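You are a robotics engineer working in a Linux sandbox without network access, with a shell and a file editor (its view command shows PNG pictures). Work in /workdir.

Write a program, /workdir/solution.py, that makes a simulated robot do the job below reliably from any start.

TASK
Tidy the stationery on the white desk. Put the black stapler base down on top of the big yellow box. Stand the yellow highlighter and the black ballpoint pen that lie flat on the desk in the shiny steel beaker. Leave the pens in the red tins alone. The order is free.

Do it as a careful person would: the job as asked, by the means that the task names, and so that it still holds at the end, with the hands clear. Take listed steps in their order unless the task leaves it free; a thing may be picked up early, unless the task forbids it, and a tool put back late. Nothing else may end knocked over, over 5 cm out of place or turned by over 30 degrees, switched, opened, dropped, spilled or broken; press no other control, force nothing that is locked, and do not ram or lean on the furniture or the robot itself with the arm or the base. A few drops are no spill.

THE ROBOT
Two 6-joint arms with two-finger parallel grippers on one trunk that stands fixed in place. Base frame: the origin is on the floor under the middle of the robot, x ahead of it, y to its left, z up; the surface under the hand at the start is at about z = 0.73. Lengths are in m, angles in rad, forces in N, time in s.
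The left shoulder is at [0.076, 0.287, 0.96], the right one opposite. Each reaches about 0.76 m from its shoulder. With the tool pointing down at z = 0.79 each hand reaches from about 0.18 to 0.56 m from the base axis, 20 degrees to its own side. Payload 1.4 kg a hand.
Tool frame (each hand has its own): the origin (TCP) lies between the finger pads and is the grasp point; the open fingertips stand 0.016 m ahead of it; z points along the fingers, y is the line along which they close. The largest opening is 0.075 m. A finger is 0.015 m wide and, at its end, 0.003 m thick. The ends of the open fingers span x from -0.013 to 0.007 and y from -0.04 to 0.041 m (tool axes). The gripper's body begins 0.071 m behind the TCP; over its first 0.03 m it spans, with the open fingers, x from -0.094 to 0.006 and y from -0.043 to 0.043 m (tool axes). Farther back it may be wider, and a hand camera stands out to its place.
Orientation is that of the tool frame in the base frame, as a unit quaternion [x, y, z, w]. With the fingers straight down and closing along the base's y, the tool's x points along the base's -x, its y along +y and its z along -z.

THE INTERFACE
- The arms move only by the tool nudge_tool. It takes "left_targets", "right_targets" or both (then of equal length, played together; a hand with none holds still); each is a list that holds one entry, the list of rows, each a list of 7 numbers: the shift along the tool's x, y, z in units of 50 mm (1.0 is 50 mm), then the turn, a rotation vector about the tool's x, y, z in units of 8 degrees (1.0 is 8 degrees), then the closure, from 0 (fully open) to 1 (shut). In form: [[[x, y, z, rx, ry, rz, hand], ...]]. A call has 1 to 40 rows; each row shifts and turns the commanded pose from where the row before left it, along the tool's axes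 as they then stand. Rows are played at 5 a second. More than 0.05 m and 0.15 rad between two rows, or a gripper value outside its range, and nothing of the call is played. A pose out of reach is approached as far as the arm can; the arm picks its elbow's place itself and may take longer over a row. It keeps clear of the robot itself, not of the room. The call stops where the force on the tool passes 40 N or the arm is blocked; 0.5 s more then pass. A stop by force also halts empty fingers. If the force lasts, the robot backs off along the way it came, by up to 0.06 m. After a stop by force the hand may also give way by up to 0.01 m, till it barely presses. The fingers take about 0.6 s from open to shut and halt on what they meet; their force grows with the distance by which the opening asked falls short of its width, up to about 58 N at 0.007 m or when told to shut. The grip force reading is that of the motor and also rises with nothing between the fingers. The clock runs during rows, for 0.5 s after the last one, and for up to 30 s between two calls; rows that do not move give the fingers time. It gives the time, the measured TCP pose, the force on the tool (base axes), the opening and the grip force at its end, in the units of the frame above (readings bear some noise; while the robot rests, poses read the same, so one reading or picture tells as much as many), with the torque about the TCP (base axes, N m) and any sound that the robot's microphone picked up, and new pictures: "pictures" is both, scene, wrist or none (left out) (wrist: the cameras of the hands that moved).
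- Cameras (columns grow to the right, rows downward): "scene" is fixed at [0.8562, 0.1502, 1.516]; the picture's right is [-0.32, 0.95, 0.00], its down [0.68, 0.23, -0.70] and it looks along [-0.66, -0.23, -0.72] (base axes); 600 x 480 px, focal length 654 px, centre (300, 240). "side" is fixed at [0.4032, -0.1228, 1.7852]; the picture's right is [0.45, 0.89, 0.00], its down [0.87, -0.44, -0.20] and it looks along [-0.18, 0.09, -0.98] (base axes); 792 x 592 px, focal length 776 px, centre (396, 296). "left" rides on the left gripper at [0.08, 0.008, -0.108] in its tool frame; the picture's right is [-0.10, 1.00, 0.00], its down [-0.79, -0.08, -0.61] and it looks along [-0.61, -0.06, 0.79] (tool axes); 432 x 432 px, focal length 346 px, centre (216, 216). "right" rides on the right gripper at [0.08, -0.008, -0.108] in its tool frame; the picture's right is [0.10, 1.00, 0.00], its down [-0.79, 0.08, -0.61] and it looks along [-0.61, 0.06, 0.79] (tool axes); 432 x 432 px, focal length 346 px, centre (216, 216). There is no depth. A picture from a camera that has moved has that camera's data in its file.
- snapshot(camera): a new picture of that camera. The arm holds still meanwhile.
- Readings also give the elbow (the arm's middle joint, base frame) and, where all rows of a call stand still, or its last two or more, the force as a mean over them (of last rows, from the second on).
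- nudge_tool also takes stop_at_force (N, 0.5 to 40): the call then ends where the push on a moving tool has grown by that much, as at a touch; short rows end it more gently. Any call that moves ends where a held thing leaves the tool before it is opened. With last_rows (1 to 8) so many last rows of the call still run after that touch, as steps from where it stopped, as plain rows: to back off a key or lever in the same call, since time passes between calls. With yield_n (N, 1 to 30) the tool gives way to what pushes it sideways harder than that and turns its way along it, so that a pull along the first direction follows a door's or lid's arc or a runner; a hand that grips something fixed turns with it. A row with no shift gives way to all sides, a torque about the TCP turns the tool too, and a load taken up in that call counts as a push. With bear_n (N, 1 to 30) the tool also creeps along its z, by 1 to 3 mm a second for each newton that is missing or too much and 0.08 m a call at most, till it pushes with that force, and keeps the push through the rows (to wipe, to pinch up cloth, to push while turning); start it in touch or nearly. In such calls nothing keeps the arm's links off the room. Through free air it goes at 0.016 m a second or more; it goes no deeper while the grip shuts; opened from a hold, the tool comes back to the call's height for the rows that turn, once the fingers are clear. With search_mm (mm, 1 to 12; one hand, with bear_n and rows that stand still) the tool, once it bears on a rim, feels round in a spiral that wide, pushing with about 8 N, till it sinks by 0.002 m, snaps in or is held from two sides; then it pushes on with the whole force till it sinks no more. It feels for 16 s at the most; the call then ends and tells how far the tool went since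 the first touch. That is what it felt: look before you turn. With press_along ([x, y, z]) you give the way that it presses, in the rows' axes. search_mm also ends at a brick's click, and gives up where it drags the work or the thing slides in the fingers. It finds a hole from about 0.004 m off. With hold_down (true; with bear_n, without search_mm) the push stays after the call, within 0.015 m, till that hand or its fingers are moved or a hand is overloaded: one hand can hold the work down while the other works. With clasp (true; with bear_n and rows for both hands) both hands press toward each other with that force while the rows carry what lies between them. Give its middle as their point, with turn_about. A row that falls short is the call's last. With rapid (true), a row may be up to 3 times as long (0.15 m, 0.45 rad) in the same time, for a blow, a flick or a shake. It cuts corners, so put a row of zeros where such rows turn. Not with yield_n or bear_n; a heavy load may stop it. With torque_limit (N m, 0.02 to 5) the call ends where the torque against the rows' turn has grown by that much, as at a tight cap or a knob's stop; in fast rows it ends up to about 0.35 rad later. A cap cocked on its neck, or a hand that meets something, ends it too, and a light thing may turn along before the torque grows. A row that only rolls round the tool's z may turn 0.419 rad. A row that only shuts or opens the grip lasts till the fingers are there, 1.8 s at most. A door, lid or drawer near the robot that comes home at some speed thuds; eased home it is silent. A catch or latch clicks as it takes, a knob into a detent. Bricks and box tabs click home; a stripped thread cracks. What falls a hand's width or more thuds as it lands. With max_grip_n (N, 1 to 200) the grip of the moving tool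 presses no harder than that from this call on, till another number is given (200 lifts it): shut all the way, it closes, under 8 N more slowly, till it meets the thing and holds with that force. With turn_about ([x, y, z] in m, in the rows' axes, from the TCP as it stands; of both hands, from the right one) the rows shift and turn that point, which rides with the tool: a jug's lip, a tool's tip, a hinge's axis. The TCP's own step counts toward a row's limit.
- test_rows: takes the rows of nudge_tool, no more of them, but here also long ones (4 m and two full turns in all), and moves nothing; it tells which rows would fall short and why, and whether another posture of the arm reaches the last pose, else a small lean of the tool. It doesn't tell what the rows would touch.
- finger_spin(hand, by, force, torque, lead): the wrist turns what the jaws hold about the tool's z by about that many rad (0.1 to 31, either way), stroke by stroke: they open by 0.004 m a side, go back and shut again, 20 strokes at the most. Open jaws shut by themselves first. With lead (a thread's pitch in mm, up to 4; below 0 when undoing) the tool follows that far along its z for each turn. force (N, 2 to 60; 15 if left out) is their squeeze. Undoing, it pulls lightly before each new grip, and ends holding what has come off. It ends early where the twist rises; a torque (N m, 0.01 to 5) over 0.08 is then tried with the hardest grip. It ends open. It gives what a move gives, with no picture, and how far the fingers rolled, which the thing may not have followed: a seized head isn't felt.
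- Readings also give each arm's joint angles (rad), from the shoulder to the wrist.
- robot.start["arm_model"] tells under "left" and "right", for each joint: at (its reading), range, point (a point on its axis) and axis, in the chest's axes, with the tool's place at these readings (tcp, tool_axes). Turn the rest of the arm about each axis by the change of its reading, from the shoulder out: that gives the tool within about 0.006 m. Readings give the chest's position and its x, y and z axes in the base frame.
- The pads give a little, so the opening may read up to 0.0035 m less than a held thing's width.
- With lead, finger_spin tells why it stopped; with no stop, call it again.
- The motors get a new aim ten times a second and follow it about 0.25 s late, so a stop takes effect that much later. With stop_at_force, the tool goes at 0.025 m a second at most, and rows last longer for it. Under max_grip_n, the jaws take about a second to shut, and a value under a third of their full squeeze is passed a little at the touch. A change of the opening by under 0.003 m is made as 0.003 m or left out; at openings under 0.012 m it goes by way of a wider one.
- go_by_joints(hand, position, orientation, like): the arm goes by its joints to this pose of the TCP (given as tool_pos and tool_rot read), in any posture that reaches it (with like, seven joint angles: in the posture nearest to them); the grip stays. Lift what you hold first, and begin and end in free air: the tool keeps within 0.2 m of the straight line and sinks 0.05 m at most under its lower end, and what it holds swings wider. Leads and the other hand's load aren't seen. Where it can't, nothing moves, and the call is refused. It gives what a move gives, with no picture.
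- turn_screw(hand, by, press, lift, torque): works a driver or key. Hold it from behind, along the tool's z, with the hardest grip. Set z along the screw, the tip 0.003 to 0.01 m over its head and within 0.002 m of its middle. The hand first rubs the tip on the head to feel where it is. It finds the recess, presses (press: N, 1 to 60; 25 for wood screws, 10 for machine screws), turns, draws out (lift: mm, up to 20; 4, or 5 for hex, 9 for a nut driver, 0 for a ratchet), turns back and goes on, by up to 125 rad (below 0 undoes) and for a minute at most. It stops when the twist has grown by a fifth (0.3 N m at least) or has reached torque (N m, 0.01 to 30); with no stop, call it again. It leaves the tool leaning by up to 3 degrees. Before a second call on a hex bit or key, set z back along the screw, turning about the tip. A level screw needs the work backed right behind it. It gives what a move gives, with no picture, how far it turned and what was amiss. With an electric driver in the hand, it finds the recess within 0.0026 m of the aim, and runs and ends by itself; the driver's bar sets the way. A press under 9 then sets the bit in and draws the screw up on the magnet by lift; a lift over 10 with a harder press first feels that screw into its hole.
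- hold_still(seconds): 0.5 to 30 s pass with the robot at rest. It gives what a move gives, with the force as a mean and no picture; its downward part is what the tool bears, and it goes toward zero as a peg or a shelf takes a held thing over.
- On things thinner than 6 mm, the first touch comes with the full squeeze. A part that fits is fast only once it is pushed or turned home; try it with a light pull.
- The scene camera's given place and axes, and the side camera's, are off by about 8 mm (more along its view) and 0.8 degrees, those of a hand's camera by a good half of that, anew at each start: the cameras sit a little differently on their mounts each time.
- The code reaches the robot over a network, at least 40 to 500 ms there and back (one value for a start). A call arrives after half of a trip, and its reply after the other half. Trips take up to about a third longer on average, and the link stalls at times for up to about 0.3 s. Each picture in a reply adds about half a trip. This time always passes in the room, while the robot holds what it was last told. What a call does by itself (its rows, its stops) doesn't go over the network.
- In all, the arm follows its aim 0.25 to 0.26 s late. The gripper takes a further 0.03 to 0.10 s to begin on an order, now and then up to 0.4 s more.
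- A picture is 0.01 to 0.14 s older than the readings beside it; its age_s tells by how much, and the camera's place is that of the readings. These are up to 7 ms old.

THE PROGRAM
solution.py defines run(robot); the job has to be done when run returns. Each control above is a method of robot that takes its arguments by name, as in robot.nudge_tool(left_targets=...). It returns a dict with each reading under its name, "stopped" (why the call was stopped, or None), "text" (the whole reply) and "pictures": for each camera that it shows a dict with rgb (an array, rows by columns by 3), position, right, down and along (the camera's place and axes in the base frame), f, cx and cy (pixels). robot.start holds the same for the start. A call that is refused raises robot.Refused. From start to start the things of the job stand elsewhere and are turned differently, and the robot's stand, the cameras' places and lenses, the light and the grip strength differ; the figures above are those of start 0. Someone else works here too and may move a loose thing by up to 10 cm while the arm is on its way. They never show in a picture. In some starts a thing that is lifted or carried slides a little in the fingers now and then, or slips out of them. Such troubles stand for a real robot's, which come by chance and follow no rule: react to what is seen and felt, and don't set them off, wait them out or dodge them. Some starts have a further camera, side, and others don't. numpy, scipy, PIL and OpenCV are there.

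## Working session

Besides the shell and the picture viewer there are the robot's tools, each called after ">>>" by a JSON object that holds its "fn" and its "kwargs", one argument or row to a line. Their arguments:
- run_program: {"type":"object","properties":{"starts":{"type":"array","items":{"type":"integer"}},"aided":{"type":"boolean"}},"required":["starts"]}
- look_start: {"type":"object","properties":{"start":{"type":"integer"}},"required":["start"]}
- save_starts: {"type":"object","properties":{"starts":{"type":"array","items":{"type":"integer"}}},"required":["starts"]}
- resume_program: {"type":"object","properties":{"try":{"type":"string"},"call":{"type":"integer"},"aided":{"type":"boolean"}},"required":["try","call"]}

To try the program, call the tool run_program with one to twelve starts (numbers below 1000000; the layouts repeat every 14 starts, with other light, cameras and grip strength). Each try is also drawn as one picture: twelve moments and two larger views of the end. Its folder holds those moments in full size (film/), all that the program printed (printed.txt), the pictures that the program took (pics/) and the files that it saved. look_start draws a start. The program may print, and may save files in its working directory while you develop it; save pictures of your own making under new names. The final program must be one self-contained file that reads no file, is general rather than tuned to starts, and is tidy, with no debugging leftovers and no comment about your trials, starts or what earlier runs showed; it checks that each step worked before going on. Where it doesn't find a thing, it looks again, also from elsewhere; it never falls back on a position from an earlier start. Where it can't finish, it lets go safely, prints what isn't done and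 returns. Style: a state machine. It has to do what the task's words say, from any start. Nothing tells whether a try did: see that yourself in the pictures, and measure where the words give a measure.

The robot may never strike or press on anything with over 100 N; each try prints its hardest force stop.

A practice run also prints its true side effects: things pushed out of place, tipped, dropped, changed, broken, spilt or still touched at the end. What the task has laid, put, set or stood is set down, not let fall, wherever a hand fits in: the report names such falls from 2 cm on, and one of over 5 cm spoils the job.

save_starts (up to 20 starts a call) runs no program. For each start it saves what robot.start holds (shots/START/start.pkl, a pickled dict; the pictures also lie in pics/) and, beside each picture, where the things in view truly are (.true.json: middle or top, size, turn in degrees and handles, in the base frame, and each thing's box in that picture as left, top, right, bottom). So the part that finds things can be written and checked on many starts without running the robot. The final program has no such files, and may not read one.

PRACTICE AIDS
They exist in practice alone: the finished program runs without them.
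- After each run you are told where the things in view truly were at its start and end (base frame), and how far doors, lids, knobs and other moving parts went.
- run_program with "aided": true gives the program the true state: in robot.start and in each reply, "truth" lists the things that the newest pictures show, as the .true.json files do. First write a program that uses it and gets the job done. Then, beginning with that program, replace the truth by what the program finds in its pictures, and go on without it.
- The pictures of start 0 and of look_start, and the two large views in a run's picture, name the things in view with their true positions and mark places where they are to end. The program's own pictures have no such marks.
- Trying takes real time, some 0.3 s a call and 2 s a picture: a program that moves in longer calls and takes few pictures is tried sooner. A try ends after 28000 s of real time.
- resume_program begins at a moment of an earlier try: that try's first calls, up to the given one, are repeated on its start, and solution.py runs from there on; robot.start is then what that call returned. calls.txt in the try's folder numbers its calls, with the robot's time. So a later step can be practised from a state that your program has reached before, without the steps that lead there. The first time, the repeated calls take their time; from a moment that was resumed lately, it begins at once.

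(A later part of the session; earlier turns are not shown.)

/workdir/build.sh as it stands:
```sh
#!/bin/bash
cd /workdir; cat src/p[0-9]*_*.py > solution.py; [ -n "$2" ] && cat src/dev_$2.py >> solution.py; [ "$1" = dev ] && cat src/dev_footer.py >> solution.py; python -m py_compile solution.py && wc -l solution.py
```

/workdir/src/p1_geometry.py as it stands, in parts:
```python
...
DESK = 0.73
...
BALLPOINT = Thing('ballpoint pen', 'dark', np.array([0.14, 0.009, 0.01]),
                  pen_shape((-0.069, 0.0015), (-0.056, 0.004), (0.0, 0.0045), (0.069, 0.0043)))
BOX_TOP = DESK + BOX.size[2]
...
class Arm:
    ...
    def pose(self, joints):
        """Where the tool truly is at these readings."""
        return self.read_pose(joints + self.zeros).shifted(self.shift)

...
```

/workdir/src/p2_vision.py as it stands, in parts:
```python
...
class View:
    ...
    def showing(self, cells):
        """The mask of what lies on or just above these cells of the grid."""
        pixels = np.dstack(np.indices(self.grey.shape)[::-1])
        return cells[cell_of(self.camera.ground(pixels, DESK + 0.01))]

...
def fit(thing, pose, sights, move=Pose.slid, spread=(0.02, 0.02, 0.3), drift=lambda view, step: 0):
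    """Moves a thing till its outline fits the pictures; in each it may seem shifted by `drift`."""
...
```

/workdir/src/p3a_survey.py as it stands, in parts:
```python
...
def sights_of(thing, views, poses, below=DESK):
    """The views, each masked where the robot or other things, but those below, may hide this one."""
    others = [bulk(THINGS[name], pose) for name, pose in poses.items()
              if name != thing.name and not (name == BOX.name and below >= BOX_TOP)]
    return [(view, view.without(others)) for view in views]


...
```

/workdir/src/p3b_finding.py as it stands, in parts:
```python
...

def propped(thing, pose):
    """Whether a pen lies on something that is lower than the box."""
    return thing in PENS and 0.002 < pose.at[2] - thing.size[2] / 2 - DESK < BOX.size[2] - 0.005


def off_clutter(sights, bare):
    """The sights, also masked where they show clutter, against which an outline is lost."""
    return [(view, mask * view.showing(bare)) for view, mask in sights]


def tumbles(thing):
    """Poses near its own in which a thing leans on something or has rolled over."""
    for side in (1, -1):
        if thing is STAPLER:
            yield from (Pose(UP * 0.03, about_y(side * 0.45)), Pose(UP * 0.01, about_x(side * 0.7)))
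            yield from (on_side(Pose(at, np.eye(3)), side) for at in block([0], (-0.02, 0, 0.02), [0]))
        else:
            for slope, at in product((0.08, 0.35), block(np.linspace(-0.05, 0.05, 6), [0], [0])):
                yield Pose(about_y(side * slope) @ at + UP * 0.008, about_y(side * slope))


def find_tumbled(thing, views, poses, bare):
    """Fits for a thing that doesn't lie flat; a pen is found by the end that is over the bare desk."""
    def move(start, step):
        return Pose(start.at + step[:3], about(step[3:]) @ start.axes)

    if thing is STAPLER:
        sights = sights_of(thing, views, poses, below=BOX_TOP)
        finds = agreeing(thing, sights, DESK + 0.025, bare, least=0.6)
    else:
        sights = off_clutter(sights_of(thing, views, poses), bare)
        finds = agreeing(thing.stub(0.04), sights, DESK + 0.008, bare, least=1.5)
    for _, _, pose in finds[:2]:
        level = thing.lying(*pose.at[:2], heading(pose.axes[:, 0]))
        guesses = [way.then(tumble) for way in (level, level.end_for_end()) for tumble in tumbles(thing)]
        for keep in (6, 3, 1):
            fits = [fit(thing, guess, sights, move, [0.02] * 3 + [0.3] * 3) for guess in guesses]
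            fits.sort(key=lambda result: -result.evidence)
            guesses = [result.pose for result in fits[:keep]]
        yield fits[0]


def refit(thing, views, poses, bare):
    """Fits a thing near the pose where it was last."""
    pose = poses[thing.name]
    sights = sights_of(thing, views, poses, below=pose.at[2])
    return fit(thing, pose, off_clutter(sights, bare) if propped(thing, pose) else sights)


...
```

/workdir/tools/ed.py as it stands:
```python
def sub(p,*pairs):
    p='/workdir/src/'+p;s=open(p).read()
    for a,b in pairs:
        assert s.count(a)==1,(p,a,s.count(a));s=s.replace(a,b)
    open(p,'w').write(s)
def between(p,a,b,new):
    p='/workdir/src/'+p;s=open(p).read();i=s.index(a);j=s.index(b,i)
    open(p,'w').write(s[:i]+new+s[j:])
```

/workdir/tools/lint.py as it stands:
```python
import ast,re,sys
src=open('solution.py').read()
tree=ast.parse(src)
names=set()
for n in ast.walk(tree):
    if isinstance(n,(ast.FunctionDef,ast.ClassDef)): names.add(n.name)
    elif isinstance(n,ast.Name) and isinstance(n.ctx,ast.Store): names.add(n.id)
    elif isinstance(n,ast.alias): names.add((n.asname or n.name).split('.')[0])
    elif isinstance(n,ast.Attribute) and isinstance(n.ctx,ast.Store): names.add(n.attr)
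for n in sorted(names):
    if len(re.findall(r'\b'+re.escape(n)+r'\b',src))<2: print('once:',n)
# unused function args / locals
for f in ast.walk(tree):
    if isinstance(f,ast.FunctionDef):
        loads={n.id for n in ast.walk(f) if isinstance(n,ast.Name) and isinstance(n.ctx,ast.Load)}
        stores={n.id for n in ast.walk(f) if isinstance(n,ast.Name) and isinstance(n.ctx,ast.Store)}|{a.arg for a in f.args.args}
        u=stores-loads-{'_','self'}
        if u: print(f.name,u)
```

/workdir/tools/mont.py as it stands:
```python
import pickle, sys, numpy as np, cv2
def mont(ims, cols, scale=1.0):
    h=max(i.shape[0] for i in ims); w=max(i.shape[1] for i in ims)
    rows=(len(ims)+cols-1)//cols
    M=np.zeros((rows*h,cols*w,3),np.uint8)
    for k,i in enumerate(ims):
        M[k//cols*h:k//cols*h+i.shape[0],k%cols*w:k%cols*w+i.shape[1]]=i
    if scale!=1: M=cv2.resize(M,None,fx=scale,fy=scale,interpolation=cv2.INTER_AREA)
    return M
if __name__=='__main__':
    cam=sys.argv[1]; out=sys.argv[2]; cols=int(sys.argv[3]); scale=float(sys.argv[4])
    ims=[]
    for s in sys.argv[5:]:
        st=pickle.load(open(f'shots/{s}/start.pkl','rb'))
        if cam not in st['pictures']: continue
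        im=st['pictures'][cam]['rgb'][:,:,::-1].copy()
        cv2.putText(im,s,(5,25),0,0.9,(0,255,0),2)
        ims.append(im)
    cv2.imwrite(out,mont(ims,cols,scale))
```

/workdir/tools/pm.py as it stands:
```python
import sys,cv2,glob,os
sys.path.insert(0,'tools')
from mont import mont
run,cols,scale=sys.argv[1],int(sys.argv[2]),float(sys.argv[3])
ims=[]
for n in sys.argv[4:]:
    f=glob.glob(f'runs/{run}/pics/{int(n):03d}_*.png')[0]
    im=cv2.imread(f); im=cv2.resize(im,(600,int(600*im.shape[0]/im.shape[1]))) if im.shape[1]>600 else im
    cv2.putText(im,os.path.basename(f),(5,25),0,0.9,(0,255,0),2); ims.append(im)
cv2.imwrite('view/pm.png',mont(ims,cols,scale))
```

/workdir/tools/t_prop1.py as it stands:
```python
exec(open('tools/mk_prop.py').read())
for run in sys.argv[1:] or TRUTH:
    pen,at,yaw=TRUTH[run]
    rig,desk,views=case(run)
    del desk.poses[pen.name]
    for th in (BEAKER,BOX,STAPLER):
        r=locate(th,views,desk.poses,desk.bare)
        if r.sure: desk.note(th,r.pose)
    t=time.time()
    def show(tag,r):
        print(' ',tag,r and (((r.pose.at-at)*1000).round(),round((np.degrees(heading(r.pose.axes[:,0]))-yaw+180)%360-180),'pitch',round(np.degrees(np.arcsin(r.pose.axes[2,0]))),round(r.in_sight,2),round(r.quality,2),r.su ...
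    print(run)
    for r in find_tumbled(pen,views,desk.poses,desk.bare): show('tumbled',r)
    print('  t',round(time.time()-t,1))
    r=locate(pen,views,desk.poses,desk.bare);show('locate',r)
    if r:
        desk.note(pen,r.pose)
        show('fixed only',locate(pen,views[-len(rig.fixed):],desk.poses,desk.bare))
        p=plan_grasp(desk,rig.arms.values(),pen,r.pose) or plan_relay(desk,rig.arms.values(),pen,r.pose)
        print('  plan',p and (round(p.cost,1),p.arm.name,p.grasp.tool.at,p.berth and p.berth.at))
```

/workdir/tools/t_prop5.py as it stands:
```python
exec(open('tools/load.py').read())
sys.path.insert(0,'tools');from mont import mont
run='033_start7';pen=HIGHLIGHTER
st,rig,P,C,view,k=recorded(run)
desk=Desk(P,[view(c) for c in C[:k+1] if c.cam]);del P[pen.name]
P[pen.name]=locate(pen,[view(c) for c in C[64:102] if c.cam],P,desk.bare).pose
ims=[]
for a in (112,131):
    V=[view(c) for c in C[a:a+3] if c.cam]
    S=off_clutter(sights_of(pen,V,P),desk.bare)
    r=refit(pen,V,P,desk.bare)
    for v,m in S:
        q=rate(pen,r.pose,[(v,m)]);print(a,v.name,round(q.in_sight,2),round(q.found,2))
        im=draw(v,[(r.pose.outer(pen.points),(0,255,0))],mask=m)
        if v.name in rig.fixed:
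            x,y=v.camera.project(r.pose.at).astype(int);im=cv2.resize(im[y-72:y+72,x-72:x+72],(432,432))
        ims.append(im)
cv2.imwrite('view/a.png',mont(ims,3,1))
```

```bash
cd /workdir && python - <<'EOF'
exec(open('tools/ed.py').read())
between('p3b_finding.py','def propped(','def tumbles(','''def off_clutter(thing, sights, bare):
    """The sights; for the black pen also masked where they show clutter, against which it is lost."""
    return [(view, mask * view.showing(bare)) for view, mask in sights] if thing is BALLPOINT else sights


''')
sub('p3b_finding.py',
("sights = off_clutter(sights_of(thing, views, poses), bare)","sights = off_clutter(thing, sights_of(thing, views, poses), bare)"),
("""    return fit(thing, pose, off_clutter(sights, bare) if propped(thing, pose) else sights)
""","""    propped = DESK + 0.002 < pose.at[2] - thing.size[2] / 2 < BOX_TOP - 0.005
    return fit(thing, pose, off_clutter(thing, sights, bare) if propped else sights)
"""))
EOF
python tools/t_prop1.py 032_start7 032_start5 | cut -c1-150; sed -i 's/off_clutter(sights_of(pen,V,P),desk.bare)/off_clutter(pen,sights_of(pen,V,P),desk.bare)/' tools/t_prop5.py; python tools/t_prop5.py; ./build.sh dev prop
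```

```text
032_start7
  tumbled (array([-2.,  1., -1.]), 0, 'pitch', -9, np.float64(8.08), np.float64(0.93), np.True_)
  tumbled (array([-2.,  1., -1.]), 0, 'pitch', -9, np.float64(8.1), np.float64(0.93), np.True_)
  t 5.6
  locate (array([-2.,  1., -1.]), 0, 'pitch', -9, np.float64(8.1), np.float64(0.93), np.True_)
  fixed only (array([-2.,  1., -1.]), 0, 'pitch', -9, np.float64(2.0), np.float64(0.98), np.True_)
  plan (np.float64(6.3), 'right', array([0.443, 0.077, 0.749]), None)
032_start5
  tumbled (array([-4.,  2.,  1.]), 1, 'pitch', 2, np.float64(1.99), np.float64(0.93), np.True_)
  tumbled (array([-4.,  2.,  1.]), 1, 'pitch', 2, np.float64(1.99), np.float64(0.93), np.True_)
  t 6.0
  locate (array([-4.,  2.,  1.]), 1, 'pitch', 2, np.float64(1.99), np.float64(0.93), np.True_)
  fixed only (array([-4.,  1.,  1.]), 0, 'pitch', 2, np.float64(0.58), np.float64(0.92), np.True_)
  plan (np.float64(4.6), 'right', array([0.488, 0.069, 0.763]), None)
112 right 1.0 0.32
112 scene 0.53 0.53
112 side 0.24 0.24
131 left 1.0 0.35
131 scene 0.57 0.57
131 side 0.26 0.26
1813 solution.py
```

>>> {"fn": "run_program", "kwargs": {
  "starts": [7,27,35]
}}

```text
start 7: the program ran to its end; ended at 229 s after 139 calls; force stops 0; side effects: none; picture: runs/034_start7/film.png
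truly, at the start (base frame, m): stapler middle [0.308, -0.041, 0.746], turned -180.0 degrees; photo paper box middle [0.309, 0.314, 0.755], turned 12.0 degrees; highlighter middle [0.42, -0.24, 0.739], turned -150.0 degrees; steel beaker middle [0.444, -0.04, 0.785], turned -11.0 degrees; ballpoint pen middle [0.457, 0.241, 0.735], turned -75.0 degrees; computer mouse middle [0.54, -0.24, 0.749], turned -10.0 degrees; document folder middle [0.4, -0.498, 0.747], turned -88.0 degrees; document folder middle [0.4, -0.498, 0.74], turned -89.0 degrees; document folder middle [0.4, -0.498, 0.733], turned -91.0 degrees; sticky note pad middle [0.5, -0.5, 0.755], turned -65.0 degrees; lid middle [0.68, -0.335, 0.833], turned -90.0 degrees; stapler arm middle [0.307, -0.041, 0.771], turned to -0.0 degrees (shut 0.0, open 9.0); keyboard right key middle [0.542, -0.076, 0.743], slid to -0.0 (shut 0.0, open 0.003); glue bottle middle [0.68, -0.335, 0.784], turned -90.0 degrees; keyboard down key middle [0.563, -0.075, 0.743], slid to -0.0 (shut 0.0, open 0.003); pencil middle [0.699, -0.378, 0.819], turned 94.0 degrees
truly, at the end (base frame, m): stapler middle [0.308, -0.041, 0.746], turned -180.0 degrees; photo paper box middle [0.309, 0.314, 0.755], turned 12.0 degrees; highlighter middle [0.444, -0.053, 0.792], turned 99.0 degrees; steel beaker middle [0.444, -0.04, 0.785], turned -11.0 degrees; ballpoint pen middle [0.457, 0.241, 0.735], turned -75.0 degrees; document folder middle [0.4, -0.498, 0.747], turned -88.0 degrees; document folder middle [0.4, -0.498, 0.74], turned -89.0 degrees; document folder middle [0.4, -0.498, 0.733], turned -91.0 degrees; sticky note pad middle [0.5, -0.5, 0.755], turned -65.0 degrees; thick envelope middle [0.35, 0.815, 0.744], turned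 -93.0 degrees; notebook middle [0.34, 0.838, 0.736], turned -90.0 degrees
truly, parts that move: stapler arm turns from 0 (shut) to 9 (open) degrees: -0 at the start, -0 to -0 on the way, -0 at the end; keyboard right key slides from 0 (shut) to 3 (open) mm: -0 at the start, -0 to -0 on the way, -0 at the end; keyboard down key slides from 0 (shut) to 3 (open) mm: -0 at the start, -0 to -0 on the way, -0 at the end; keyboard ctrl key slides from 0 (shut) to 3 (open) mm: -0 at the start, -0 to -0 on the way, -0 at the end; keyboard shift key slides from 0 (shut) to 3 (open) mm: -0 at the start, -0 to -0 on the way, -0 at the end; keyboard fn key slides from 0 (shut) to 3 (open) mm: -0 at the start, -0 to -0 on the way, -0 at the end; keyboard caps key slides from 0 (shut) to 3 (open) mm: -0 at the start, -0 to -0 on the way, -0 at the end; keyboard y key slides from 0 (shut) to 3 (open) mm: -0 at the start, -0 to -0 on the way, -0 at the end

start 27: the program ran to its end; ended at 253 s after 139 calls; force stops 0; side effects: none; picture: runs/034_start27/film.png
truly, at the start (base frame, m): stapler middle [0.354, 0.05, 0.746], turned -16.0 degrees; photo paper box middle [0.433, 0.305, 0.755], turned -15.0 degrees; highlighter middle [0.39, -0.184, 0.739], turned -116.0 degrees; steel beaker middle [0.451, -0.066, 0.785], turned -78.0 degrees; ballpoint pen middle [0.62, 0.187, 0.735], turned 175.0 degrees; stapler arm middle [0.355, 0.05, 0.771], turned to -0.0 degrees (shut 0.0, open 9.0); keyboard ctrl key middle [0.584, 0.128, 0.743], slid to -0.0 (shut 0.0, open 0.003); keyboard fn key middle [0.585, 0.099, 0.743], slid to -0.0 (shut 0.0, open 0.003); keyboard shift key middle [0.605, 0.119, 0.743], slid to -0.0 (shut 0.0, open 0.003); keyboard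 alt key middle [0.586, 0.07, 0.743], slid to -0.0 (shut 0.0, open 0.003); keyboard y key middle [0.606, 0.085, 0.743], slid to -0.0 (shut 0.0, open 0.003); keyboard caps key middle [0.626, 0.125, 0.743], slid to -0.0 (shut 0.0, open 0.003); keyboard x key middle [0.607, 0.066, 0.743], slid to -0.0 (shut 0.0, open 0.003); keyboard left key middle [0.591, -0.088, 0.743], slid to -0.0 (shut 0.0, open 0.003); keyboard a key middle [0.627, 0.096, 0.743], slid to -0.0 (shut 0.0, open 0.003); keyboard right key middle [0.592, -0.126, 0.743], slid to -0.0 (shut 0.0, open 0.003)
truly, at the end (base frame, m): stapler middle [0.354, 0.05, 0.746], turned -16.0 degrees; photo paper box middle [0.433, 0.305, 0.755], turned -15.0 degrees; highlighter middle [0.46, -0.057, 0.792], turned 165.0 degrees; steel beaker middle [0.451, -0.066, 0.785], turned -78.0 degrees; ballpoint pen middle [0.62, 0.187, 0.735], turned 175.0 degrees; document folder middle [0.45, -0.548, 0.747], turned -88.0 degrees; document folder middle [0.45, -0.548, 0.74], turned -90.0 degrees; document folder middle [0.45, -0.548, 0.733], turned -91.0 degrees; thick envelope middle [0.4, 0.765, 0.744], turned -93.0 degrees; sticky note pad middle [0.55, -0.55, 0.755], turned -65.0 degrees; notebook middle [0.39, 0.788, 0.736], turned -90.0 degrees
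truly, parts that move: stapler arm turns from 0 (shut) to 9 (open) degrees: -0 at the start, -0 to -0 on the way, -0 at the end; keyboard ctrl key slides from 0 (shut) to 3 (open) mm: -0 at the start, -0 to -0 on the way, -0 at the end; keyboard fn key slides from 0 (shut) to 3 (open) mm: -0 at the start, -0 to -0 on the way, -0 at the end; keyboard shift key slides from 0 (shut) to 3 (open) mm: -0 at the start, -0 to -0 on the way, -0 at the end; keyboard alt key slides from 0 (shut) to 3 (open) mm: -0 at the start, -0 to -0 on the way, -0 at the end; keyboard y key slides from 0 (shut) to 3 (open) mm: -0 at the start, -0 to -0 on the way, -0 at the end; keyboard caps key slides from 0 (shut) to 3 (open) mm: -0 at the start, -0 to -0 on the way, -0 at the end; keyboard x key slides from 0 (shut) to 3 (open) mm: -0 at the start, -0 to -0 on the way, -0 at the end

start 35: the program ran to its end; ended at 218 s after 139 calls; force stops 0; side effects: none; picture: runs/034_start35/film.png
truly, at the start (base frame, m): stapler middle [0.308, -0.041, 0.746], turned -180.0 degrees; photo paper box middle [0.309, 0.314, 0.755], turned 12.0 degrees; highlighter middle [0.42, -0.24, 0.739], turned -150.0 degrees; steel beaker middle [0.444, -0.04, 0.785], turned -11.0 degrees; ballpoint pen middle [0.457, 0.241, 0.735], turned -75.0 degrees; computer mouse middle [0.54, -0.24, 0.749], turned -10.0 degrees; document folder middle [0.4, -0.498, 0.747], turned -88.0 degrees; document folder middle [0.4, -0.498, 0.74], turned -89.0 degrees; document folder middle [0.4, -0.498, 0.733], turned -91.0 degrees; sticky note pad middle [0.5, -0.5, 0.755], turned -65.0 degrees; lid middle [0.68, -0.335, 0.833], turned -90.0 degrees; stapler arm middle [0.307, -0.041,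 0.771], turned to -0.0 degrees (shut 0.0, open 9.0); keyboard right key middle [0.542, -0.076, 0.743], slid to -0.0 (shut 0.0, open 0.003); glue bottle middle [0.68, -0.335, 0.784], turned -90.0 degrees; keyboard down key middle [0.563, -0.075, 0.743], slid to -0.0 (shut 0.0, open 0.003); pencil middle [0.699, -0.378, 0.819], turned 94.0 degrees
truly, at the end (base frame, m): stapler middle [0.308, -0.041, 0.746], turned -180.0 degrees; photo paper box middle [0.309, 0.314, 0.755], turned 12.0 degrees; highlighter middle [0.434, -0.031, 0.792], turned 109.0 degrees; steel beaker middle [0.444, -0.04, 0.785], turned -11.0 degrees; ballpoint pen middle [0.457, 0.241, 0.735], turned -75.0 degrees; document folder middle [0.4, -0.498, 0.747], turned -88.0 degrees; document folder middle [0.4, -0.498, 0.74], turned -89.0 degrees; document folder middle [0.4, -0.498, 0.733], turned -91.0 degrees; sticky note pad middle [0.5, -0.5, 0.755], turned -65.0 degrees
truly, parts that move: stapler arm turns from 0 (shut) to 9 (open) degrees: -0 at the start, -0 to -0 on the way, -0 at the end; keyboard right key slides from 0 (shut) to 3 (open) mm: -0 at the start, -0 to -0 on the way, -0 at the end; keyboard down key slides from 0 (shut) to 3 (open) mm: -0 at the start, -0 to -0 on the way, -0 at the end; keyboard ctrl key slides from 0 (shut) to 3 (open) mm: -0 at the start, -0 to -0 on the way, -0 at the end; keyboard shift key slides from 0 (shut) to 3 (open) mm: -0 at the start, -0 to -0 on the way, -0 at the end; keyboard fn key slides from 0 (shut) to 3 (open) mm: -0 at the start, -0 to -0 on the way, -0 at the end; keyboard caps key slides from 0 (shut) to 3 (open) mm: -0 at the start, -0 to -0 on the way, -0 at the end; keyboard y key slides from 0 (shut) to 3 (open) mm: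 -0 at the start, -0 to -0 on the way, -0 at the end
```

```bash
cd /workdir && ./build.sh && python tools/lint.py; awk 'length>110' solution.py; grep -n "DBG\|dev only\|import os" solution.py; cp solution.py tools/solution_v32.py; rm -rf tools/src_v32; cp -r src tools/src_v32
sed -n '/^def off_clutter/,/^def pinched/p' solution.py | head -80
```

```text
1705 solution.py
once: run
def off_clutter(thing, sights, bare):
    """The sights; for the black pen also masked where they show clutter, against which it is lost."""
    return [(view, mask * view.showing(bare)) for view, mask in sights] if thing is BALLPOINT else sights


def tumbles(thing):
    """Poses near its own in which a thing leans on something or has rolled over."""
    for side in (1, -1):
        if thing is STAPLER:
            yield from (Pose(UP * 0.03, about_y(side * 0.45)), Pose(UP * 0.01, about_x(side * 0.7)))
            yield from (on_side(Pose(at, np.eye(3)), side) for at in block([0], (-0.02, 0, 0.02), [0]))
        else:
            for slope, at in product((0.08, 0.35), block(np.linspace(-0.05, 0.05, 6), [0], [0])):
                yield Pose(about_y(side * slope) @ at + UP * 0.008, about_y(side * slope))


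def find_tumbled(thing, views, poses, bare):
    """Fits for a thing that doesn't lie flat; a pen is found by the end that is over the bare desk."""
    def move(start, step):
        return Pose(start.at + step[:3], about(step[3:]) @ start.axes)

    if thing is STAPLER:
        sights = sights_of(thing, views, poses, below=BOX_TOP)
        finds = agreeing(thing, sights, DESK + 0.025, bare, least=0.6)
    else:
        sights = off_clutter(thing, sights_of(thing, views, poses), bare)
        finds = agreeing(thing.stub(0.04), sights, DESK + 0.008, bare, least=1.5)
    for _, _, pose in finds[:2]:
        level = thing.lying(*pose.at[:2], heading(pose.axes[:, 0]))
        guesses = [way.then(tumble) for way in (level, level.end_for_end()) for tumble in tumbles(thing)]
        for keep in (6, 3, 1):
            fits = [fit(thing, guess, sights, move, [0.02] * 3 + [0.3] * 3) for guess in guesses]
            fits.sort(key=lambda result: -result.evidence)
            guesses = [result.pose for result in fits[:keep]]
        yield fits[0]


def refit(thing, views, poses, bare):
    """Fits a thing near the pose where it was last."""
    pose = poses[thing.name]
    sights = sights_of(thing, views, poses, below=pose.at[2])
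    propped = DESK + 0.002 < pose.at[2] - thing.size[2] / 2 < BOX_TOP - 0.005
    return fit(thing, pose, off_clutter(thing, sights, bare) if propped else sights)


def locate(thing, views, poses, bare):
    """A sure fit for a thing wherever it has got to; else the fit at its last place, if it has one."""
    known = refit(thing, views, poses, bare) if thing.name in poses else None
    results = [known] if known else []
    least = 1.2 if thing in PENS and not known else 0        # one picture alone may show a lookalike
    floors = [(DESK, bare)]
    if thing in (STAPLER, BALLPOINT) and BOX.name in poses:
        floors.append((BOX_TOP, over(poses[BOX.name])))
    for floor, where in floors:
        sights = sights_of(thing, views, poses, below=floor)
        for _, _, pose in agreeing(thing, sights, floor, where)[:2]:
            guesses = [pose, on_side(pose, 1), on_side(pose, -1)] if thing is STAPLER else [pose]
            for result in (fit_either_way(thing, guess, sights) for guess in guesses):
                within = where[cell_of(result.pose.outer(np.linspace(*thing.ends)))].mean()
                if within > 0.6 and result.in_sight > least:
                    results.append(result)
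    if thing in (STAPLER, *PENS) and len(views) > 5 and not any(result.sure for result in results):
        results += [result for result in find_tumbled(thing, views, poses, bare) if result.in_sight > least]
    best = max(results, key=lambda result: result.evidence, default=None)
    return best if best and best.sure else known


def lit_top(view, tops):
    """For each of these places, how well the view shows the highlighter's lit end, and its absence."""
    face = view.camera.project(tops[:, None] + np.vstack([ring(0.0015, 0, 6), ring(0.006, 0, 6)]))
    seen = sample(view.clear, face)
    shine = np.mean((sample(view.tones[HIGHLIGHTER.tone], face) * seen).clip(0) ** 2, 1)
    return shine / max(shine.max(), 60 ** 2), seen.mean(1) * (1 - sample(view.yellow, face).max(1))


def dark_end(view, beaker, tops, ways):
    """For each top and direction, how well the view shows a dark end beyond the rim, and its absence."""
    eye, project = view.camera.frame.at, view.camera.project
    shaft = tops[:, None] - ways[:, None] * np.linspace(0.003, 0.03, 10)[:, None]
    across = np.cross(ways, (tops - eye) / length(tops - eye)[:, None])
```

>>> {"fn": "run_program", "kwargs": {
  "starts": [126,127,128,129,130,131,132]
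}}

```text
start 126: the program ran to its end; ended at 245 s after 156 calls; force stops 0; side effects: none; picture: runs/035_start126/film.png
truly, at the start (base frame, m): stapler middle [0.267, 0.055, 0.746], turned 68.0 degrees; photo paper box middle [0.361, 0.226, 0.755], turned -1.0 degrees; highlighter middle [0.36, -0.322, 0.739], turned -72.0 degrees; steel beaker middle [0.433, -0.055, 0.785], turned -66.0 degrees; ballpoint pen middle [0.434, 0.087, 0.735], turned 71.0 degrees; stapler arm middle [0.268, 0.056, 0.771], turned to -0.0 degrees (shut 0.0, open 9.0); keyboard fn key middle [0.534, 0.099, 0.743], slid to -0.0 (shut 0.0, open 0.003); keyboard alt key middle [0.536, 0.07, 0.743], slid to -0.0 (shut 0.0, open 0.003); keyboard ctrl key middle [0.533, 0.128, 0.743], slid to -0.0 (shut 0.0, open 0.003); keyboard right key middle [0.542, -0.126, 0.743], slid to -0.0 (shut 0.0, open 0.003); keyboard left key middle [0.541, -0.088, 0.743], slid to -0.0 (shut 0.0, open 0.003); keyboard space key middle [0.538, -0.006, 0.743], slid to -0.0 (shut 0.0, open 0.003); keyboard y key middle [0.556, 0.086, 0.743], slid to -0.0 (shut 0.0, open 0.003); keyboard shift key middle [0.555, 0.119, 0.743], slid to -0.0 (shut 0.0, open 0.003); keyboard x key middle [0.557, 0.066, 0.743], slid to -0.0 (shut 0.0, open 0.003); keyboard c key middle [0.557, 0.047, 0.743], slid to -0.0 (shut 0.0, open 0.003)
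truly, at the end (base frame, m): stapler middle [0.365, 0.227, 0.796], turned 179.0 degrees; photo paper box middle [0.361, 0.226, 0.755], turned -1.0 degrees; highlighter middle [0.434, -0.044, 0.791], turned -135.0 degrees; steel beaker middle [0.433, -0.055, 0.785], turned -66.0 degrees; ballpoint pen middle [0.435, -0.076, 0.803], turned -121.0 degrees; document folder middle [0.4, -0.548, 0.747], turned -88.0 degrees; document folder middle [0.4, -0.548, 0.74], turned -89.0 degrees; document folder middle [0.4, -0.548, 0.733], turned -91.0 degrees; stapler arm middle [0.364, 0.227, 0.821], turned to -0.0 degrees (shut 0.0, open 9.0); sticky note pad middle [0.5, -0.55, 0.755], turned -65.0 degrees; notebook middle [0.34, 0.788, 0.736], turned -90.0 degrees
truly, parts that move: stapler arm turns from 0 (shut) to 9 (open) degrees: -0 at the start, -0 to -0 on the way, -0 at the end; keyboard fn key slides from 0 (shut) to 3 (open) mm: -0 at the start, -0 to -0 on the way, -0 at the end; keyboard alt key slides from 0 (shut) to 3 (open) mm: -0 at the start, -0 to -0 on the way, -0 at the end; keyboard ctrl key slides from 0 (shut) to 3 (open) mm: -0 at the start, -0 to -0 on the way, -0 at the end; keyboard right key slides from 0 (shut) to 3 (open) mm: -0 at the start, -0 to -0 on the way, -0 at the end; keyboard left key slides from 0 (shut) to 3 (open) mm: -0 at the start, -0 to -0 on the way, -0 at the end; keyboard space key slides from 0 (shut) to 3 (open) mm: -0 at the start, -0 to -0 on the way, -0 at the end; keyboard y key slides from 0 (shut) to 3 (open) mm: -0 at the start, -0 to -0 on the way, -0 at the end

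start 127: the program ran to its end; ended at 210 s after 143 calls; force stops 0; side effects: none; picture: runs/035_start127/film.png
truly, at the start (base frame, m): stapler middle [0.329, 0.046, 0.746], turned -53.0 degrees; photo paper box middle [0.378, 0.226, 0.755], turned -121.0 degrees; highlighter middle [0.396, -0.266, 0.739], turned -36.0 degrees; steel beaker middle [0.488, -0.092, 0.785], turned -35.0 degrees; ballpoint pen middle [0.575, 0.305, 0.735], turned 3.0 degrees; stapler arm middle [0.33, 0.045, 0.771], turned to -0.0 degrees (shut 0.0, open 9.0); keyboard ctrl key middle [0.583, 0.128, 0.743], slid to -0.0 (shut 0.0, open 0.003); keyboard fn key middle [0.584, 0.099, 0.743], slid to -0.0 (shut 0.0, open 0.003); keyboard alt key middle [0.586, 0.07, 0.743], slid to -0.0 (shut 0.0, open 0.003); keyboard shift key middle [0.605, 0.119, 0.743], slid to -0.0 (shut 0.0, open 0.003); keyboard y key middle [0.606, 0.086, 0.743], slid to -0.0 (shut 0.0, open 0.003); keyboard x key middle [0.607, 0.066, 0.743], slid to -0.0 (shut 0.0, open 0.003); keyboard c key middle [0.607, 0.047, 0.743], slid to -0.0 (shut 0.0, open 0.003); keyboard caps key middle [0.626, 0.125, 0.743], slid to -0.0 (shut 0.0, open 0.003); keyboard space key middle [0.588, -0.006, 0.743], slid to -0.0 (shut 0.0, open 0.003); keyboard left key middle [0.591, -0.088, 0.743], slid to -0.0 (shut 0.0, open 0.003)
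truly, at the end (base frame, m): stapler middle [0.379, 0.228, 0.796], turned 59.0 degrees; photo paper box middle [0.378, 0.226, 0.755], turned -121.0 degrees; highlighter middle [0.49, -0.074, 0.792], turned 88.0 degrees; steel beaker middle [0.488, -0.092, 0.785], turned -35.0 degrees; ballpoint pen middle [0.493, -0.099, 0.804], turned 77.0 degrees; document folder middle [0.45, -0.548, 0.747], turned -88.0 degrees; document folder middle [0.45, -0.548, 0.74], turned -89.0 degrees; stapler arm middle [0.379, 0.229, 0.821], turned to -0.0 degrees (shut 0.0, open 9.0); document folder middle [0.45, -0.548, 0.733], turned -91.0 degrees; thick envelope middle [0.4, 0.765, 0.744], turned -93.0 degrees; sticky note pad middle [0.55, -0.55, 0.755], turned -65.0 degrees; notebook middle [0.39, 0.788, 0.736], turned -90.0 degrees
truly, parts that move: stapler arm turns from 0 (shut) to 9 (open) degrees: -0 at the start, -0 to -0 on the way, -0 at the end; keyboard ctrl key slides from 0 (shut) to 3 (open) mm: -0 at the start, -0 to -0 on the way, -0 at the end; keyboard fn key slides from 0 (shut) to 3 (open) mm: -0 at the start, -0 to -0 on the way, -0 at the end; keyboard alt key slides from 0 (shut) to 3 (open) mm: -0 at the start, -0 to -0 on the way, -0 at the end; keyboard shift key slides from 0 (shut) to 3 (open) mm: -0 at the start, -0 to -0 on the way, -0 at the end; keyboard y key slides from 0 (shut) to 3 (open) mm: -0 at the start, -0 to -0 on the way, -0 at the end; keyboard x key slides from 0 (shut) to 3 (open) mm: -0 at the start, -0 to -0 on the way, -0 at the end; keyboard c key slides from 0 (shut) to 3 (open) mm: -0 at the start, -0 to -0 on the way, -0 at the end

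start 128: the program ran to its end; ended at 234 s after 157 calls; force stops 0; side effects: none; picture: runs/035_start128/film.png
truly, at the start (base frame, m): stapler middle [0.522, 0.042, 0.746], turned -86.0 degrees; photo paper box middle [0.46, 0.27, 0.755], turned -32.0 degrees; highlighter middle [0.382, -0.228, 0.739], turned -58.0 degrees; steel beaker middle [0.508, -0.117, 0.785], turned 60.0 degrees; ballpoint pen middle [0.582, 0.141, 0.735], turned -95.0 degrees; stapler arm middle [0.522, 0.04, 0.771], turned to -0.0 degrees (shut 0.0, open 9.0)
truly, at the end (base frame, m): stapler middle [0.458, 0.273, 0.796], turned -33.0 degrees; photo paper box middle [0.46, 0.27, 0.755], turned -32.0 degrees; highlighter middle [0.507, -0.12, 0.792], turned -51.0 degrees; steel beaker middle [0.508, -0.117, 0.785], turned 60.0 degrees; ballpoint pen middle [0.521, -0.103, 0.802], turned 175.0 degrees; stapler arm middle [0.459, 0.272, 0.821], turned to -0.0 degrees (shut 0.0, open 9.0); document folder middle [0.5, -0.548, 0.747], turned -88.0 degrees; document folder middle [0.5, -0.548, 0.74], turned -90.0 degrees; document folder middle [0.5, -0.548, 0.733], turned -91.0 degrees; thick envelope middle [0.45, 0.765, 0.744], turned -93.0 degrees
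truly, parts that move: stapler arm turns from 0 (shut) to 9 (open) degrees: -0 at the start, -0 to -0 on the way, -0 at the end; keyboard ctrl key slides from 0 (shut) to 3 (open) mm: -0 at the start, -0 to -0 on the way, -0 at the end; keyboard fn key slides from 0 (shut) to 3 (open) mm: -0 at the start, -0 to -0 on the way, -0 at the end; keyboard shift key slides from 0 (shut) to 3 (open) mm: -0 at the start, -0 to -0 on the way, -0 at the end; keyboard caps key slides from 0 (shut) to 3 (open) mm: -0 at the start, -0 to -0 on the way, -0 at the end; keyboard alt key slides from 0 (shut) to 3 (open) mm: -0 at the start, -0 to -0 on the way, -0 at the end; keyboard y key slides from 0 (shut) to 3 (open) mm: -0 at the start, -0 to -0 on the way, -0 at the end; keyboard tab key slides from 0 (shut) to 3 (open) mm: -0 at the start, -0 to -0 on the way, -0 at the end
Trouble: the highlighter is no longer there.

start 129: the program ran to its end; ended at 333 s after 193 calls; force stops 0; side effects: none; picture: runs/035_start129/film.png
truly, at the start (base frame, m): stapler middle [0.381, 0.132, 0.746], turned 106.0 degrees; photo paper box middle [0.38, 0.31, 0.755], turned 158.0 degrees; highlighter middle [0.428, -0.22, 0.739], turned 44.0 degrees; steel beaker middle [0.496, -0.048, 0.785], turned -92.0 degrees; ballpoint pen middle [0.607, 0.25, 0.735], turned 115.0 degrees; computer mouse middle [0.59, -0.29, 0.749], turned -10.0 degrees; stapler arm middle [0.381, 0.133, 0.771], turned to -0.0 degrees (shut 0.0, open 9.0); document folder middle [0.45, -0.548, 0.747], turned -88.0 degrees; document folder middle [0.45, -0.548, 0.74], turned -89.0 degrees; document folder middle [0.45, -0.548, 0.733], turned -91.0 degrees; keyboard right key middle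 [0.592, -0.126, 0.743], slid to -0.0 (shut 0.0, open 0.003); keyboard down key middle [0.613, -0.125, 0.743], slid to -0.0 (shut 0.0, open 0.003); keyboard left key middle [0.591, -0.088, 0.743], slid to -0.0 (shut 0.0, open 0.003); sticky note pad middle [0.55, -0.55, 0.755], turned -65.0 degrees; keyboard up key middle [0.612, -0.087, 0.743], slid to -0.0 (shut 0.0, open 0.003); enter key middle [0.645, -0.124, 0.743], slid to -0.0 (shut 0.0, open 0.003)
truly, at the end (base frame, m): stapler middle [0.382, 0.309, 0.796], turned 158.0 degrees; photo paper box middle [0.38, 0.31, 0.755], turned 158.0 degrees; highlighter middle [0.487, -0.031, 0.792], turned 103.0 degrees; steel beaker middle [0.496, -0.048, 0.785], turned -92.0 degrees; ballpoint pen middle [0.507, -0.038, 0.804], turned -6.0 degrees; stapler arm middle [0.381, 0.31, 0.821], turned to -0.0 degrees (shut 0.0, open 9.0); document folder middle [0.45, -0.548, 0.747], turned -88.0 degrees; document folder middle [0.45, -0.548, 0.74], turned -89.0 degrees; document folder middle [0.45, -0.548, 0.733], turned -91.0 degrees; thick envelope middle [0.4, 0.765, 0.744], turned -93.0 degrees; sticky note pad middle [0.55, -0.55, 0.755], turned -65.0 degrees; notebook middle [0.39, 0.788, 0.736], turned -90.0 degrees
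truly, parts that move: stapler arm turns from 0 (shut) to 9 (open) degrees: -0 at the start, -0 to 0.1 on the way, -0 at the end; keyboard right key slides from 0 (shut) to 3 (open) mm: -0 at the start, -0 to -0 on the way, -0 at the end; keyboard down key slides from 0 (shut) to 3 (open) mm: -0 at the start, -0 to -0 on the way, -0 at the end; keyboard left key slides from 0 (shut) to 3 (open) mm: -0 at the start, -0 to -0 on the way, -0 at the end; keyboard up key slides from 0 (shut) to 3 (open) mm: -0 at the start, -0 to -0 on the way, -0 at the end; enter key slides from 0 (shut) to 3 (open) mm: -0 at the start, -0 to -0 on the way, -0 at the end; keyboard ctrl key slides from 0 (shut) to 3 (open) mm: -0 at the start, -0 to -0 on the way, -0 at the end; keyboard shift key slides from 0 (shut) to 3 (open) mm: -0 at the start, -0 to -0 on the way, -0 at the end
Trouble: the right hand was stopped: stopped in row 5 (right hand): the held thing left the tool; the commanded pose is now the measured one.
Trouble: the left hand was stopped: stopped in row 5 (left hand): the held thing left the tool; the commanded pose is now the measured one.

start 130: the program ran to its end; ended at 293 s after 181 calls; force stops 0; side effects: none; picture: runs/035_start130/film.png
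truly, at the start (base frame, m): stapler middle [0.321, 0.123, 0.746], turned 141.0 degrees; photo paper box middle [0.303, 0.31, 0.755], turned 107.0 degrees; highlighter middle [0.298, -0.256, 0.739], turned 166.0 degrees; steel beaker middle [0.414, -0.131, 0.785], turned -177.0 degrees; ballpoint pen middle [0.558, 0.281, 0.735], turned -19.0 degrees; computer mouse middle [0.54, -0.24, 0.749], turned -10.0 degrees; document folder middle [0.4, -0.498, 0.747], turned -88.0 degrees; document folder middle [0.4, -0.498, 0.74], turned -89.0 degrees; document folder middle [0.4, -0.498, 0.733], turned -91.0 degrees; sticky note pad middle [0.5, -0.5, 0.755], turned -65.0 degrees; stapler arm middle [0.32, 0.124, 0.771], turned to -0.0 degrees (shut 0.0, open 9.0); lid middle [0.68, -0.335, 0.833], turned -90.0 degrees; keyboard right key middle [0.542, -0.076, 0.743], slid to -0.0 (shut 0.0, open 0.003); glue bottle middle [0.68, -0.335, 0.784], turned -90.0 degrees; keyboard down key middle [0.563, -0.075, 0.743], slid to -0.0 (shut 0.0, open 0.003); keyboard left key middle [0.541, -0.038, 0.743], slid to -0.0 (shut 0.0, open 0.003)
truly, at the end (base frame, m): stapler middle [0.303, 0.311, 0.796], turned 106.0 degrees; photo paper box middle [0.303, 0.31, 0.755], turned 107.0 degrees; highlighter middle [0.425, -0.135, 0.792], turned 141.0 degrees; steel beaker middle [0.414, -0.131, 0.785], turned -177.0 degrees; ballpoint pen middle [0.41, -0.131, 0.803], turned -164.0 degrees; stapler arm middle [0.303, 0.313, 0.821], turned to -0.0 degrees (shut 0.0, open 9.0); document folder middle [0.4, -0.498, 0.747], turned -88.0 degrees; document folder middle [0.4, -0.498, 0.74], turned -89.0 degrees; document folder middle [0.4, -0.498, 0.733], turned -91.0 degrees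; sticky note pad middle [0.5, -0.5, 0.755], turned -65.0 degrees
truly, parts that move: stapler arm turns from 0 (shut) to 9 (open) degrees: -0 at the start, -0 to 0.2 on the way, -0 at the end; keyboard right key slides from 0 (shut) to 3 (open) mm: -0 at the start, -0 to -0 on the way, -0 at the end; keyboard down key slides from 0 (shut) to 3 (open) mm: -0 at the start, -0 to -0 on the way, -0 at the end; keyboard left key slides from 0 (shut) to 3 (open) mm: -0 at the start, -0 to -0 on the way, -0 at the end; enter key slides from 0 (shut) to 3 (open) mm: -0 at the start, -0 to -0 on the way, -0 at the end; keyboard ctrl key slides from 0 (shut) to 3 (open) mm: -0 at the start, -0 to -0 on the way, -0 at the end; keyboard shift key slides from 0 (shut) to 3 (open) mm: -0 at the start, -0 to -0 on the way, -0 at the end; keyboard fn key slides from 0 (shut) to 3 (open) mm: -0 at the start, -0 to -0 on the way, -0 at the end

start 131: the program ran to its end; ended at 234 s after 147 calls; force stops 0; side effects: none; picture: runs/035_start131/film.png
truly, at the start (base frame, m): stapler middle [0.313, 0.046, 0.746], turned 34.0 degrees; photo paper box middle [0.311, 0.275, 0.755], turned 173.0 degrees; highlighter middle [0.408, -0.151, 0.739], turned 60.0 degrees; steel beaker middle [0.452, -0.035, 0.785], turned 108.0 degrees; ballpoint pen middle [0.475, 0.228, 0.735], turned -107.0 degrees; computer mouse middle [0.54, -0.24, 0.749], turned -10.0 degrees; document folder middle [0.4, -0.498, 0.747], turned -88.0 degrees; document folder middle [0.4, -0.498, 0.74], turned -89.0 degrees; document folder middle [0.4, -0.498, 0.733], turned -91.0 degrees; sticky note pad middle [0.5, -0.5, 0.755], turned -65.0 degrees; lid middle [0.68, -0.335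, 0.833], turned -90.0 degrees; stapler arm middle [0.314, 0.047, 0.771], turned to -0.0 degrees (shut 0.0, open 9.0); keyboard right key middle [0.542, -0.076, 0.743], slid to -0.0 (shut 0.0, open 0.003); glue bottle middle [0.68, -0.335, 0.784], turned -90.0 degrees; keyboard down key middle [0.563, -0.075, 0.743], slid to -0.0 (shut 0.0, open 0.003); keyboard left key middle [0.541, -0.038, 0.743], slid to -0.0 (shut 0.0, open 0.003)
truly, at the end (base frame, m): stapler middle [0.313, 0.275, 0.796], turned -7.0 degrees; photo paper box middle [0.311, 0.275, 0.755], turned 173.0 degrees; highlighter middle [0.457, -0.029, 0.791], turned -119.0 degrees; steel beaker middle [0.452, -0.035, 0.785], turned 108.0 degrees; ballpoint pen middle [0.437, -0.034, 0.804], turned -177.0 degrees; stapler arm middle [0.315, 0.275, 0.821], turned to -0.0 degrees (shut 0.0, open 9.0); document folder middle [0.4, -0.498, 0.747], turned -88.0 degrees; document folder middle [0.4, -0.498, 0.74], turned -89.0 degrees; document folder middle [0.4, -0.498, 0.733], turned -91.0 degrees; sticky note pad middle [0.5, -0.5, 0.755], turned -65.0 degrees
truly, parts that move: stapler arm turns from 0 (shut) to 9 (open) degrees: -0 at the start, -0 to 0.9 on the way, -0 at the end; keyboard right key slides from 0 (shut) to 3 (open) mm: -0 at the start, -0 to -0 on the way, -0 at the end; keyboard down key slides from 0 (shut) to 3 (open) mm: -0 at the start, -0 to -0 on the way, -0 at the end; keyboard left key slides from 0 (shut) to 3 (open) mm: -0 at the start, -0 to -0 on the way, -0 at the end; enter key slides from 0 (shut) to 3 (open) mm: -0 at the start, -0 to -0 on the way, -0 at the end; keyboard ctrl key slides from 0 (shut) to 3 (open) mm: -0 at the start, -0 to -0 on the way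, -0 at the end; keyboard shift key slides from 0 (shut) to 3 (open) mm: -0 at the start, -0 to -0 on the way, -0 at the end; keyboard fn key slides from 0 (shut) to 3 (open) mm: -0 at the start, -0 to -0 on the way, -0 at the end

start 132: the program ran to its end; ended at 208 s after 143 calls; force stops 0; side effects: none; picture: runs/035_start132/film.png
truly, at the start (base frame, m): stapler middle [0.291, -0.051, 0.746], turned 77.0 degrees; photo paper box middle [0.321, 0.302, 0.755], turned 75.0 degrees; highlighter middle [0.318, -0.304, 0.739], turned -172.0 degrees; steel beaker middle [0.448, -0.052, 0.785], turned 31.0 degrees; ballpoint pen middle [0.571, 0.235, 0.735], turned 137.0 degrees; computer mouse middle [0.54, -0.29, 0.749], turned -10.0 degrees; keyboard right key middle [0.542, -0.126, 0.743], slid to -0.0 (shut 0.0, open 0.003); document folder middle [0.4, -0.548, 0.747], turned -88.0 degrees; keyboard down key middle [0.563, -0.125, 0.743], slid to -0.0 (shut 0.0, open 0.003); document folder middle [0.4, -0.548, 0.74], turned -89.0 degrees; document folder middle [0.4, -0.548, 0.733], turned -91.0 degrees; stapler arm middle [0.291, -0.05, 0.771], turned to -0.0 degrees (shut 0.0, open 9.0); keyboard left key middle [0.541, -0.088, 0.743], slid to -0.0 (shut 0.0, open 0.003); sticky note pad middle [0.5, -0.55, 0.755], turned -65.0 degrees; lid middle [0.68, -0.385, 0.833], turned -90.0 degrees; enter key middle [0.595, -0.124, 0.743], slid to -0.0 (shut 0.0, open 0.003)
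truly, at the end (base frame, m): stapler middle [0.325, 0.302, 0.796], turned 74.0 degrees; photo paper box middle [0.322, 0.306, 0.755], turned 74.0 degrees; highlighter middle [0.44, -0.053, 0.791], turned 58.0 degrees; steel beaker middle [0.448, -0.052, 0.785], turned 31.0 degrees; ballpoint pen middle [0.444, -0.076, 0.804], turned -128.0 degrees; stapler arm middle [0.326, 0.303, 0.821], turned to -0.0 degrees (shut 0.0, open 9.0); document folder middle [0.4, -0.548, 0.747], turned -88.0 degrees; document folder middle [0.4, -0.548, 0.74], turned -89.0 degrees; document folder middle [0.4, -0.548, 0.733], turned -91.0 degrees; sticky note pad middle [0.5, -0.55, 0.755], turned -65.0 degrees; headset middle [0.599, 0.548, 0.759], turned -82.0 degrees
truly, parts that move: keyboard right key slides from 0 (shut) to 3 (open) mm: -0 at the start, -0 to -0 on the way, -0 at the end; keyboard down key slides from 0 (shut) to 3 (open) mm: -0 at the start, -0 to -0 on the way, -0 at the end; stapler arm turns from 0 (shut) to 9 (open) degrees: -0 at the start, -0 to -0 on the way, -0 at the end; keyboard left key slides from 0 (shut) to 3 (open) mm: -0 at the start, -0 to -0 on the way, -0 at the end; enter key slides from 0 (shut) to 3 (open) mm: -0 at the start, -0 to -0 on the way, -0 at the end; keyboard ctrl key slides from 0 (shut) to 3 (open) mm: -0 at the start, -0 to -0 on the way, -0 at the end; keyboard shift key slides from 0 (shut) to 3 (open) mm: -0 at the start, -0 to -0 on the way, -0 at the end; keyboard fn key slides from 0 (shut) to 3 (open) mm: -0 at the start, -0 to -0 on the way, -0 at the end
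```

```bash
cd /workdir; for s in 128 129 130; do echo $s; cat runs/035_start$s/printed.txt | cut -c1-80; ls runs/035_start$s/pics | grep png | sed 's/.png//; s/_scene/c/; s/_side/d/; s/_left/L/; s/_right/R/' | tail -n +21 | tr '\n' ' '; echo; done
```

```text
128
Trouble: the highlighter is no longer there.
043c 044d 047R 048c 049d 051R 052c 053d 059c 060d 063R 064c 065d 067R 068c 069d 072R 073c 074d 081R 082c 083d 091R 092c 093d 099R 101c 102d 105L 106c 107d 109L 110c 111d 114L 115c 116d 122L 123c 124d 132L 133c 134d 140L 142c 143d 145L 146c 147d 149L 150c 151d 154L 155c 156d 161L 162c 163d 166L 167c 168d 173L 176c 177d 
129
Trouble: the right hand was stopped: stopped in row 5 (right hand): the held thi
Trouble: the left hand was stopped: stopped in row 5 (left hand): the held thing
044c 045d 048R 049c 050d 052R 053c 054d 058R 059c 060d 074c 075d 078R 079c 080d 082R 083c 084d 087R 088c 089d 095R 096c 097d 105R 106c 107d 113R 115c 116d 118L 119c 120d 122L 123c 124d 127L 128c 129d 140c 141d 143L 144c 145d 147L 148c 149d 152L 153c 154d 161L 162c 163d 170L 171c 172d 177L 180c 181d 183L 184c 185d 187L 188c 189d 192L 193c 194d 199L 200c 201d 204L 205c 206d 211L 213c 214d 
130
042c 043d 046R 047c 048d 050R 051c 052d 056R 057c 058d 065R 066c 067d 075R 076c 077d 083R 086c 087d 090L 091c 092d 094L 095c 096d 099L 100c 101d 107L 108c 109d 117L 118c 119d 125L 127c 128d 130L 134L 136L 138L 141L 143L 145L 147L 151R 154R 156R 159R 161R 163R 165R 167R 170c 171d 174L 175c 176d 178L 179c 180d 183L 184c 185d 190L 191c 192d 195L 196c 197d 202L 204c 205d 
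```

```bash
cd /workdir && python tools/pm.py 035_start128 3 0.75 47 48 49 51 52 53 && cp view/pm.png view/a.png && python tools/pm.py 035_start130 3 0.75 125 127 128
```

```text
(no output)
```

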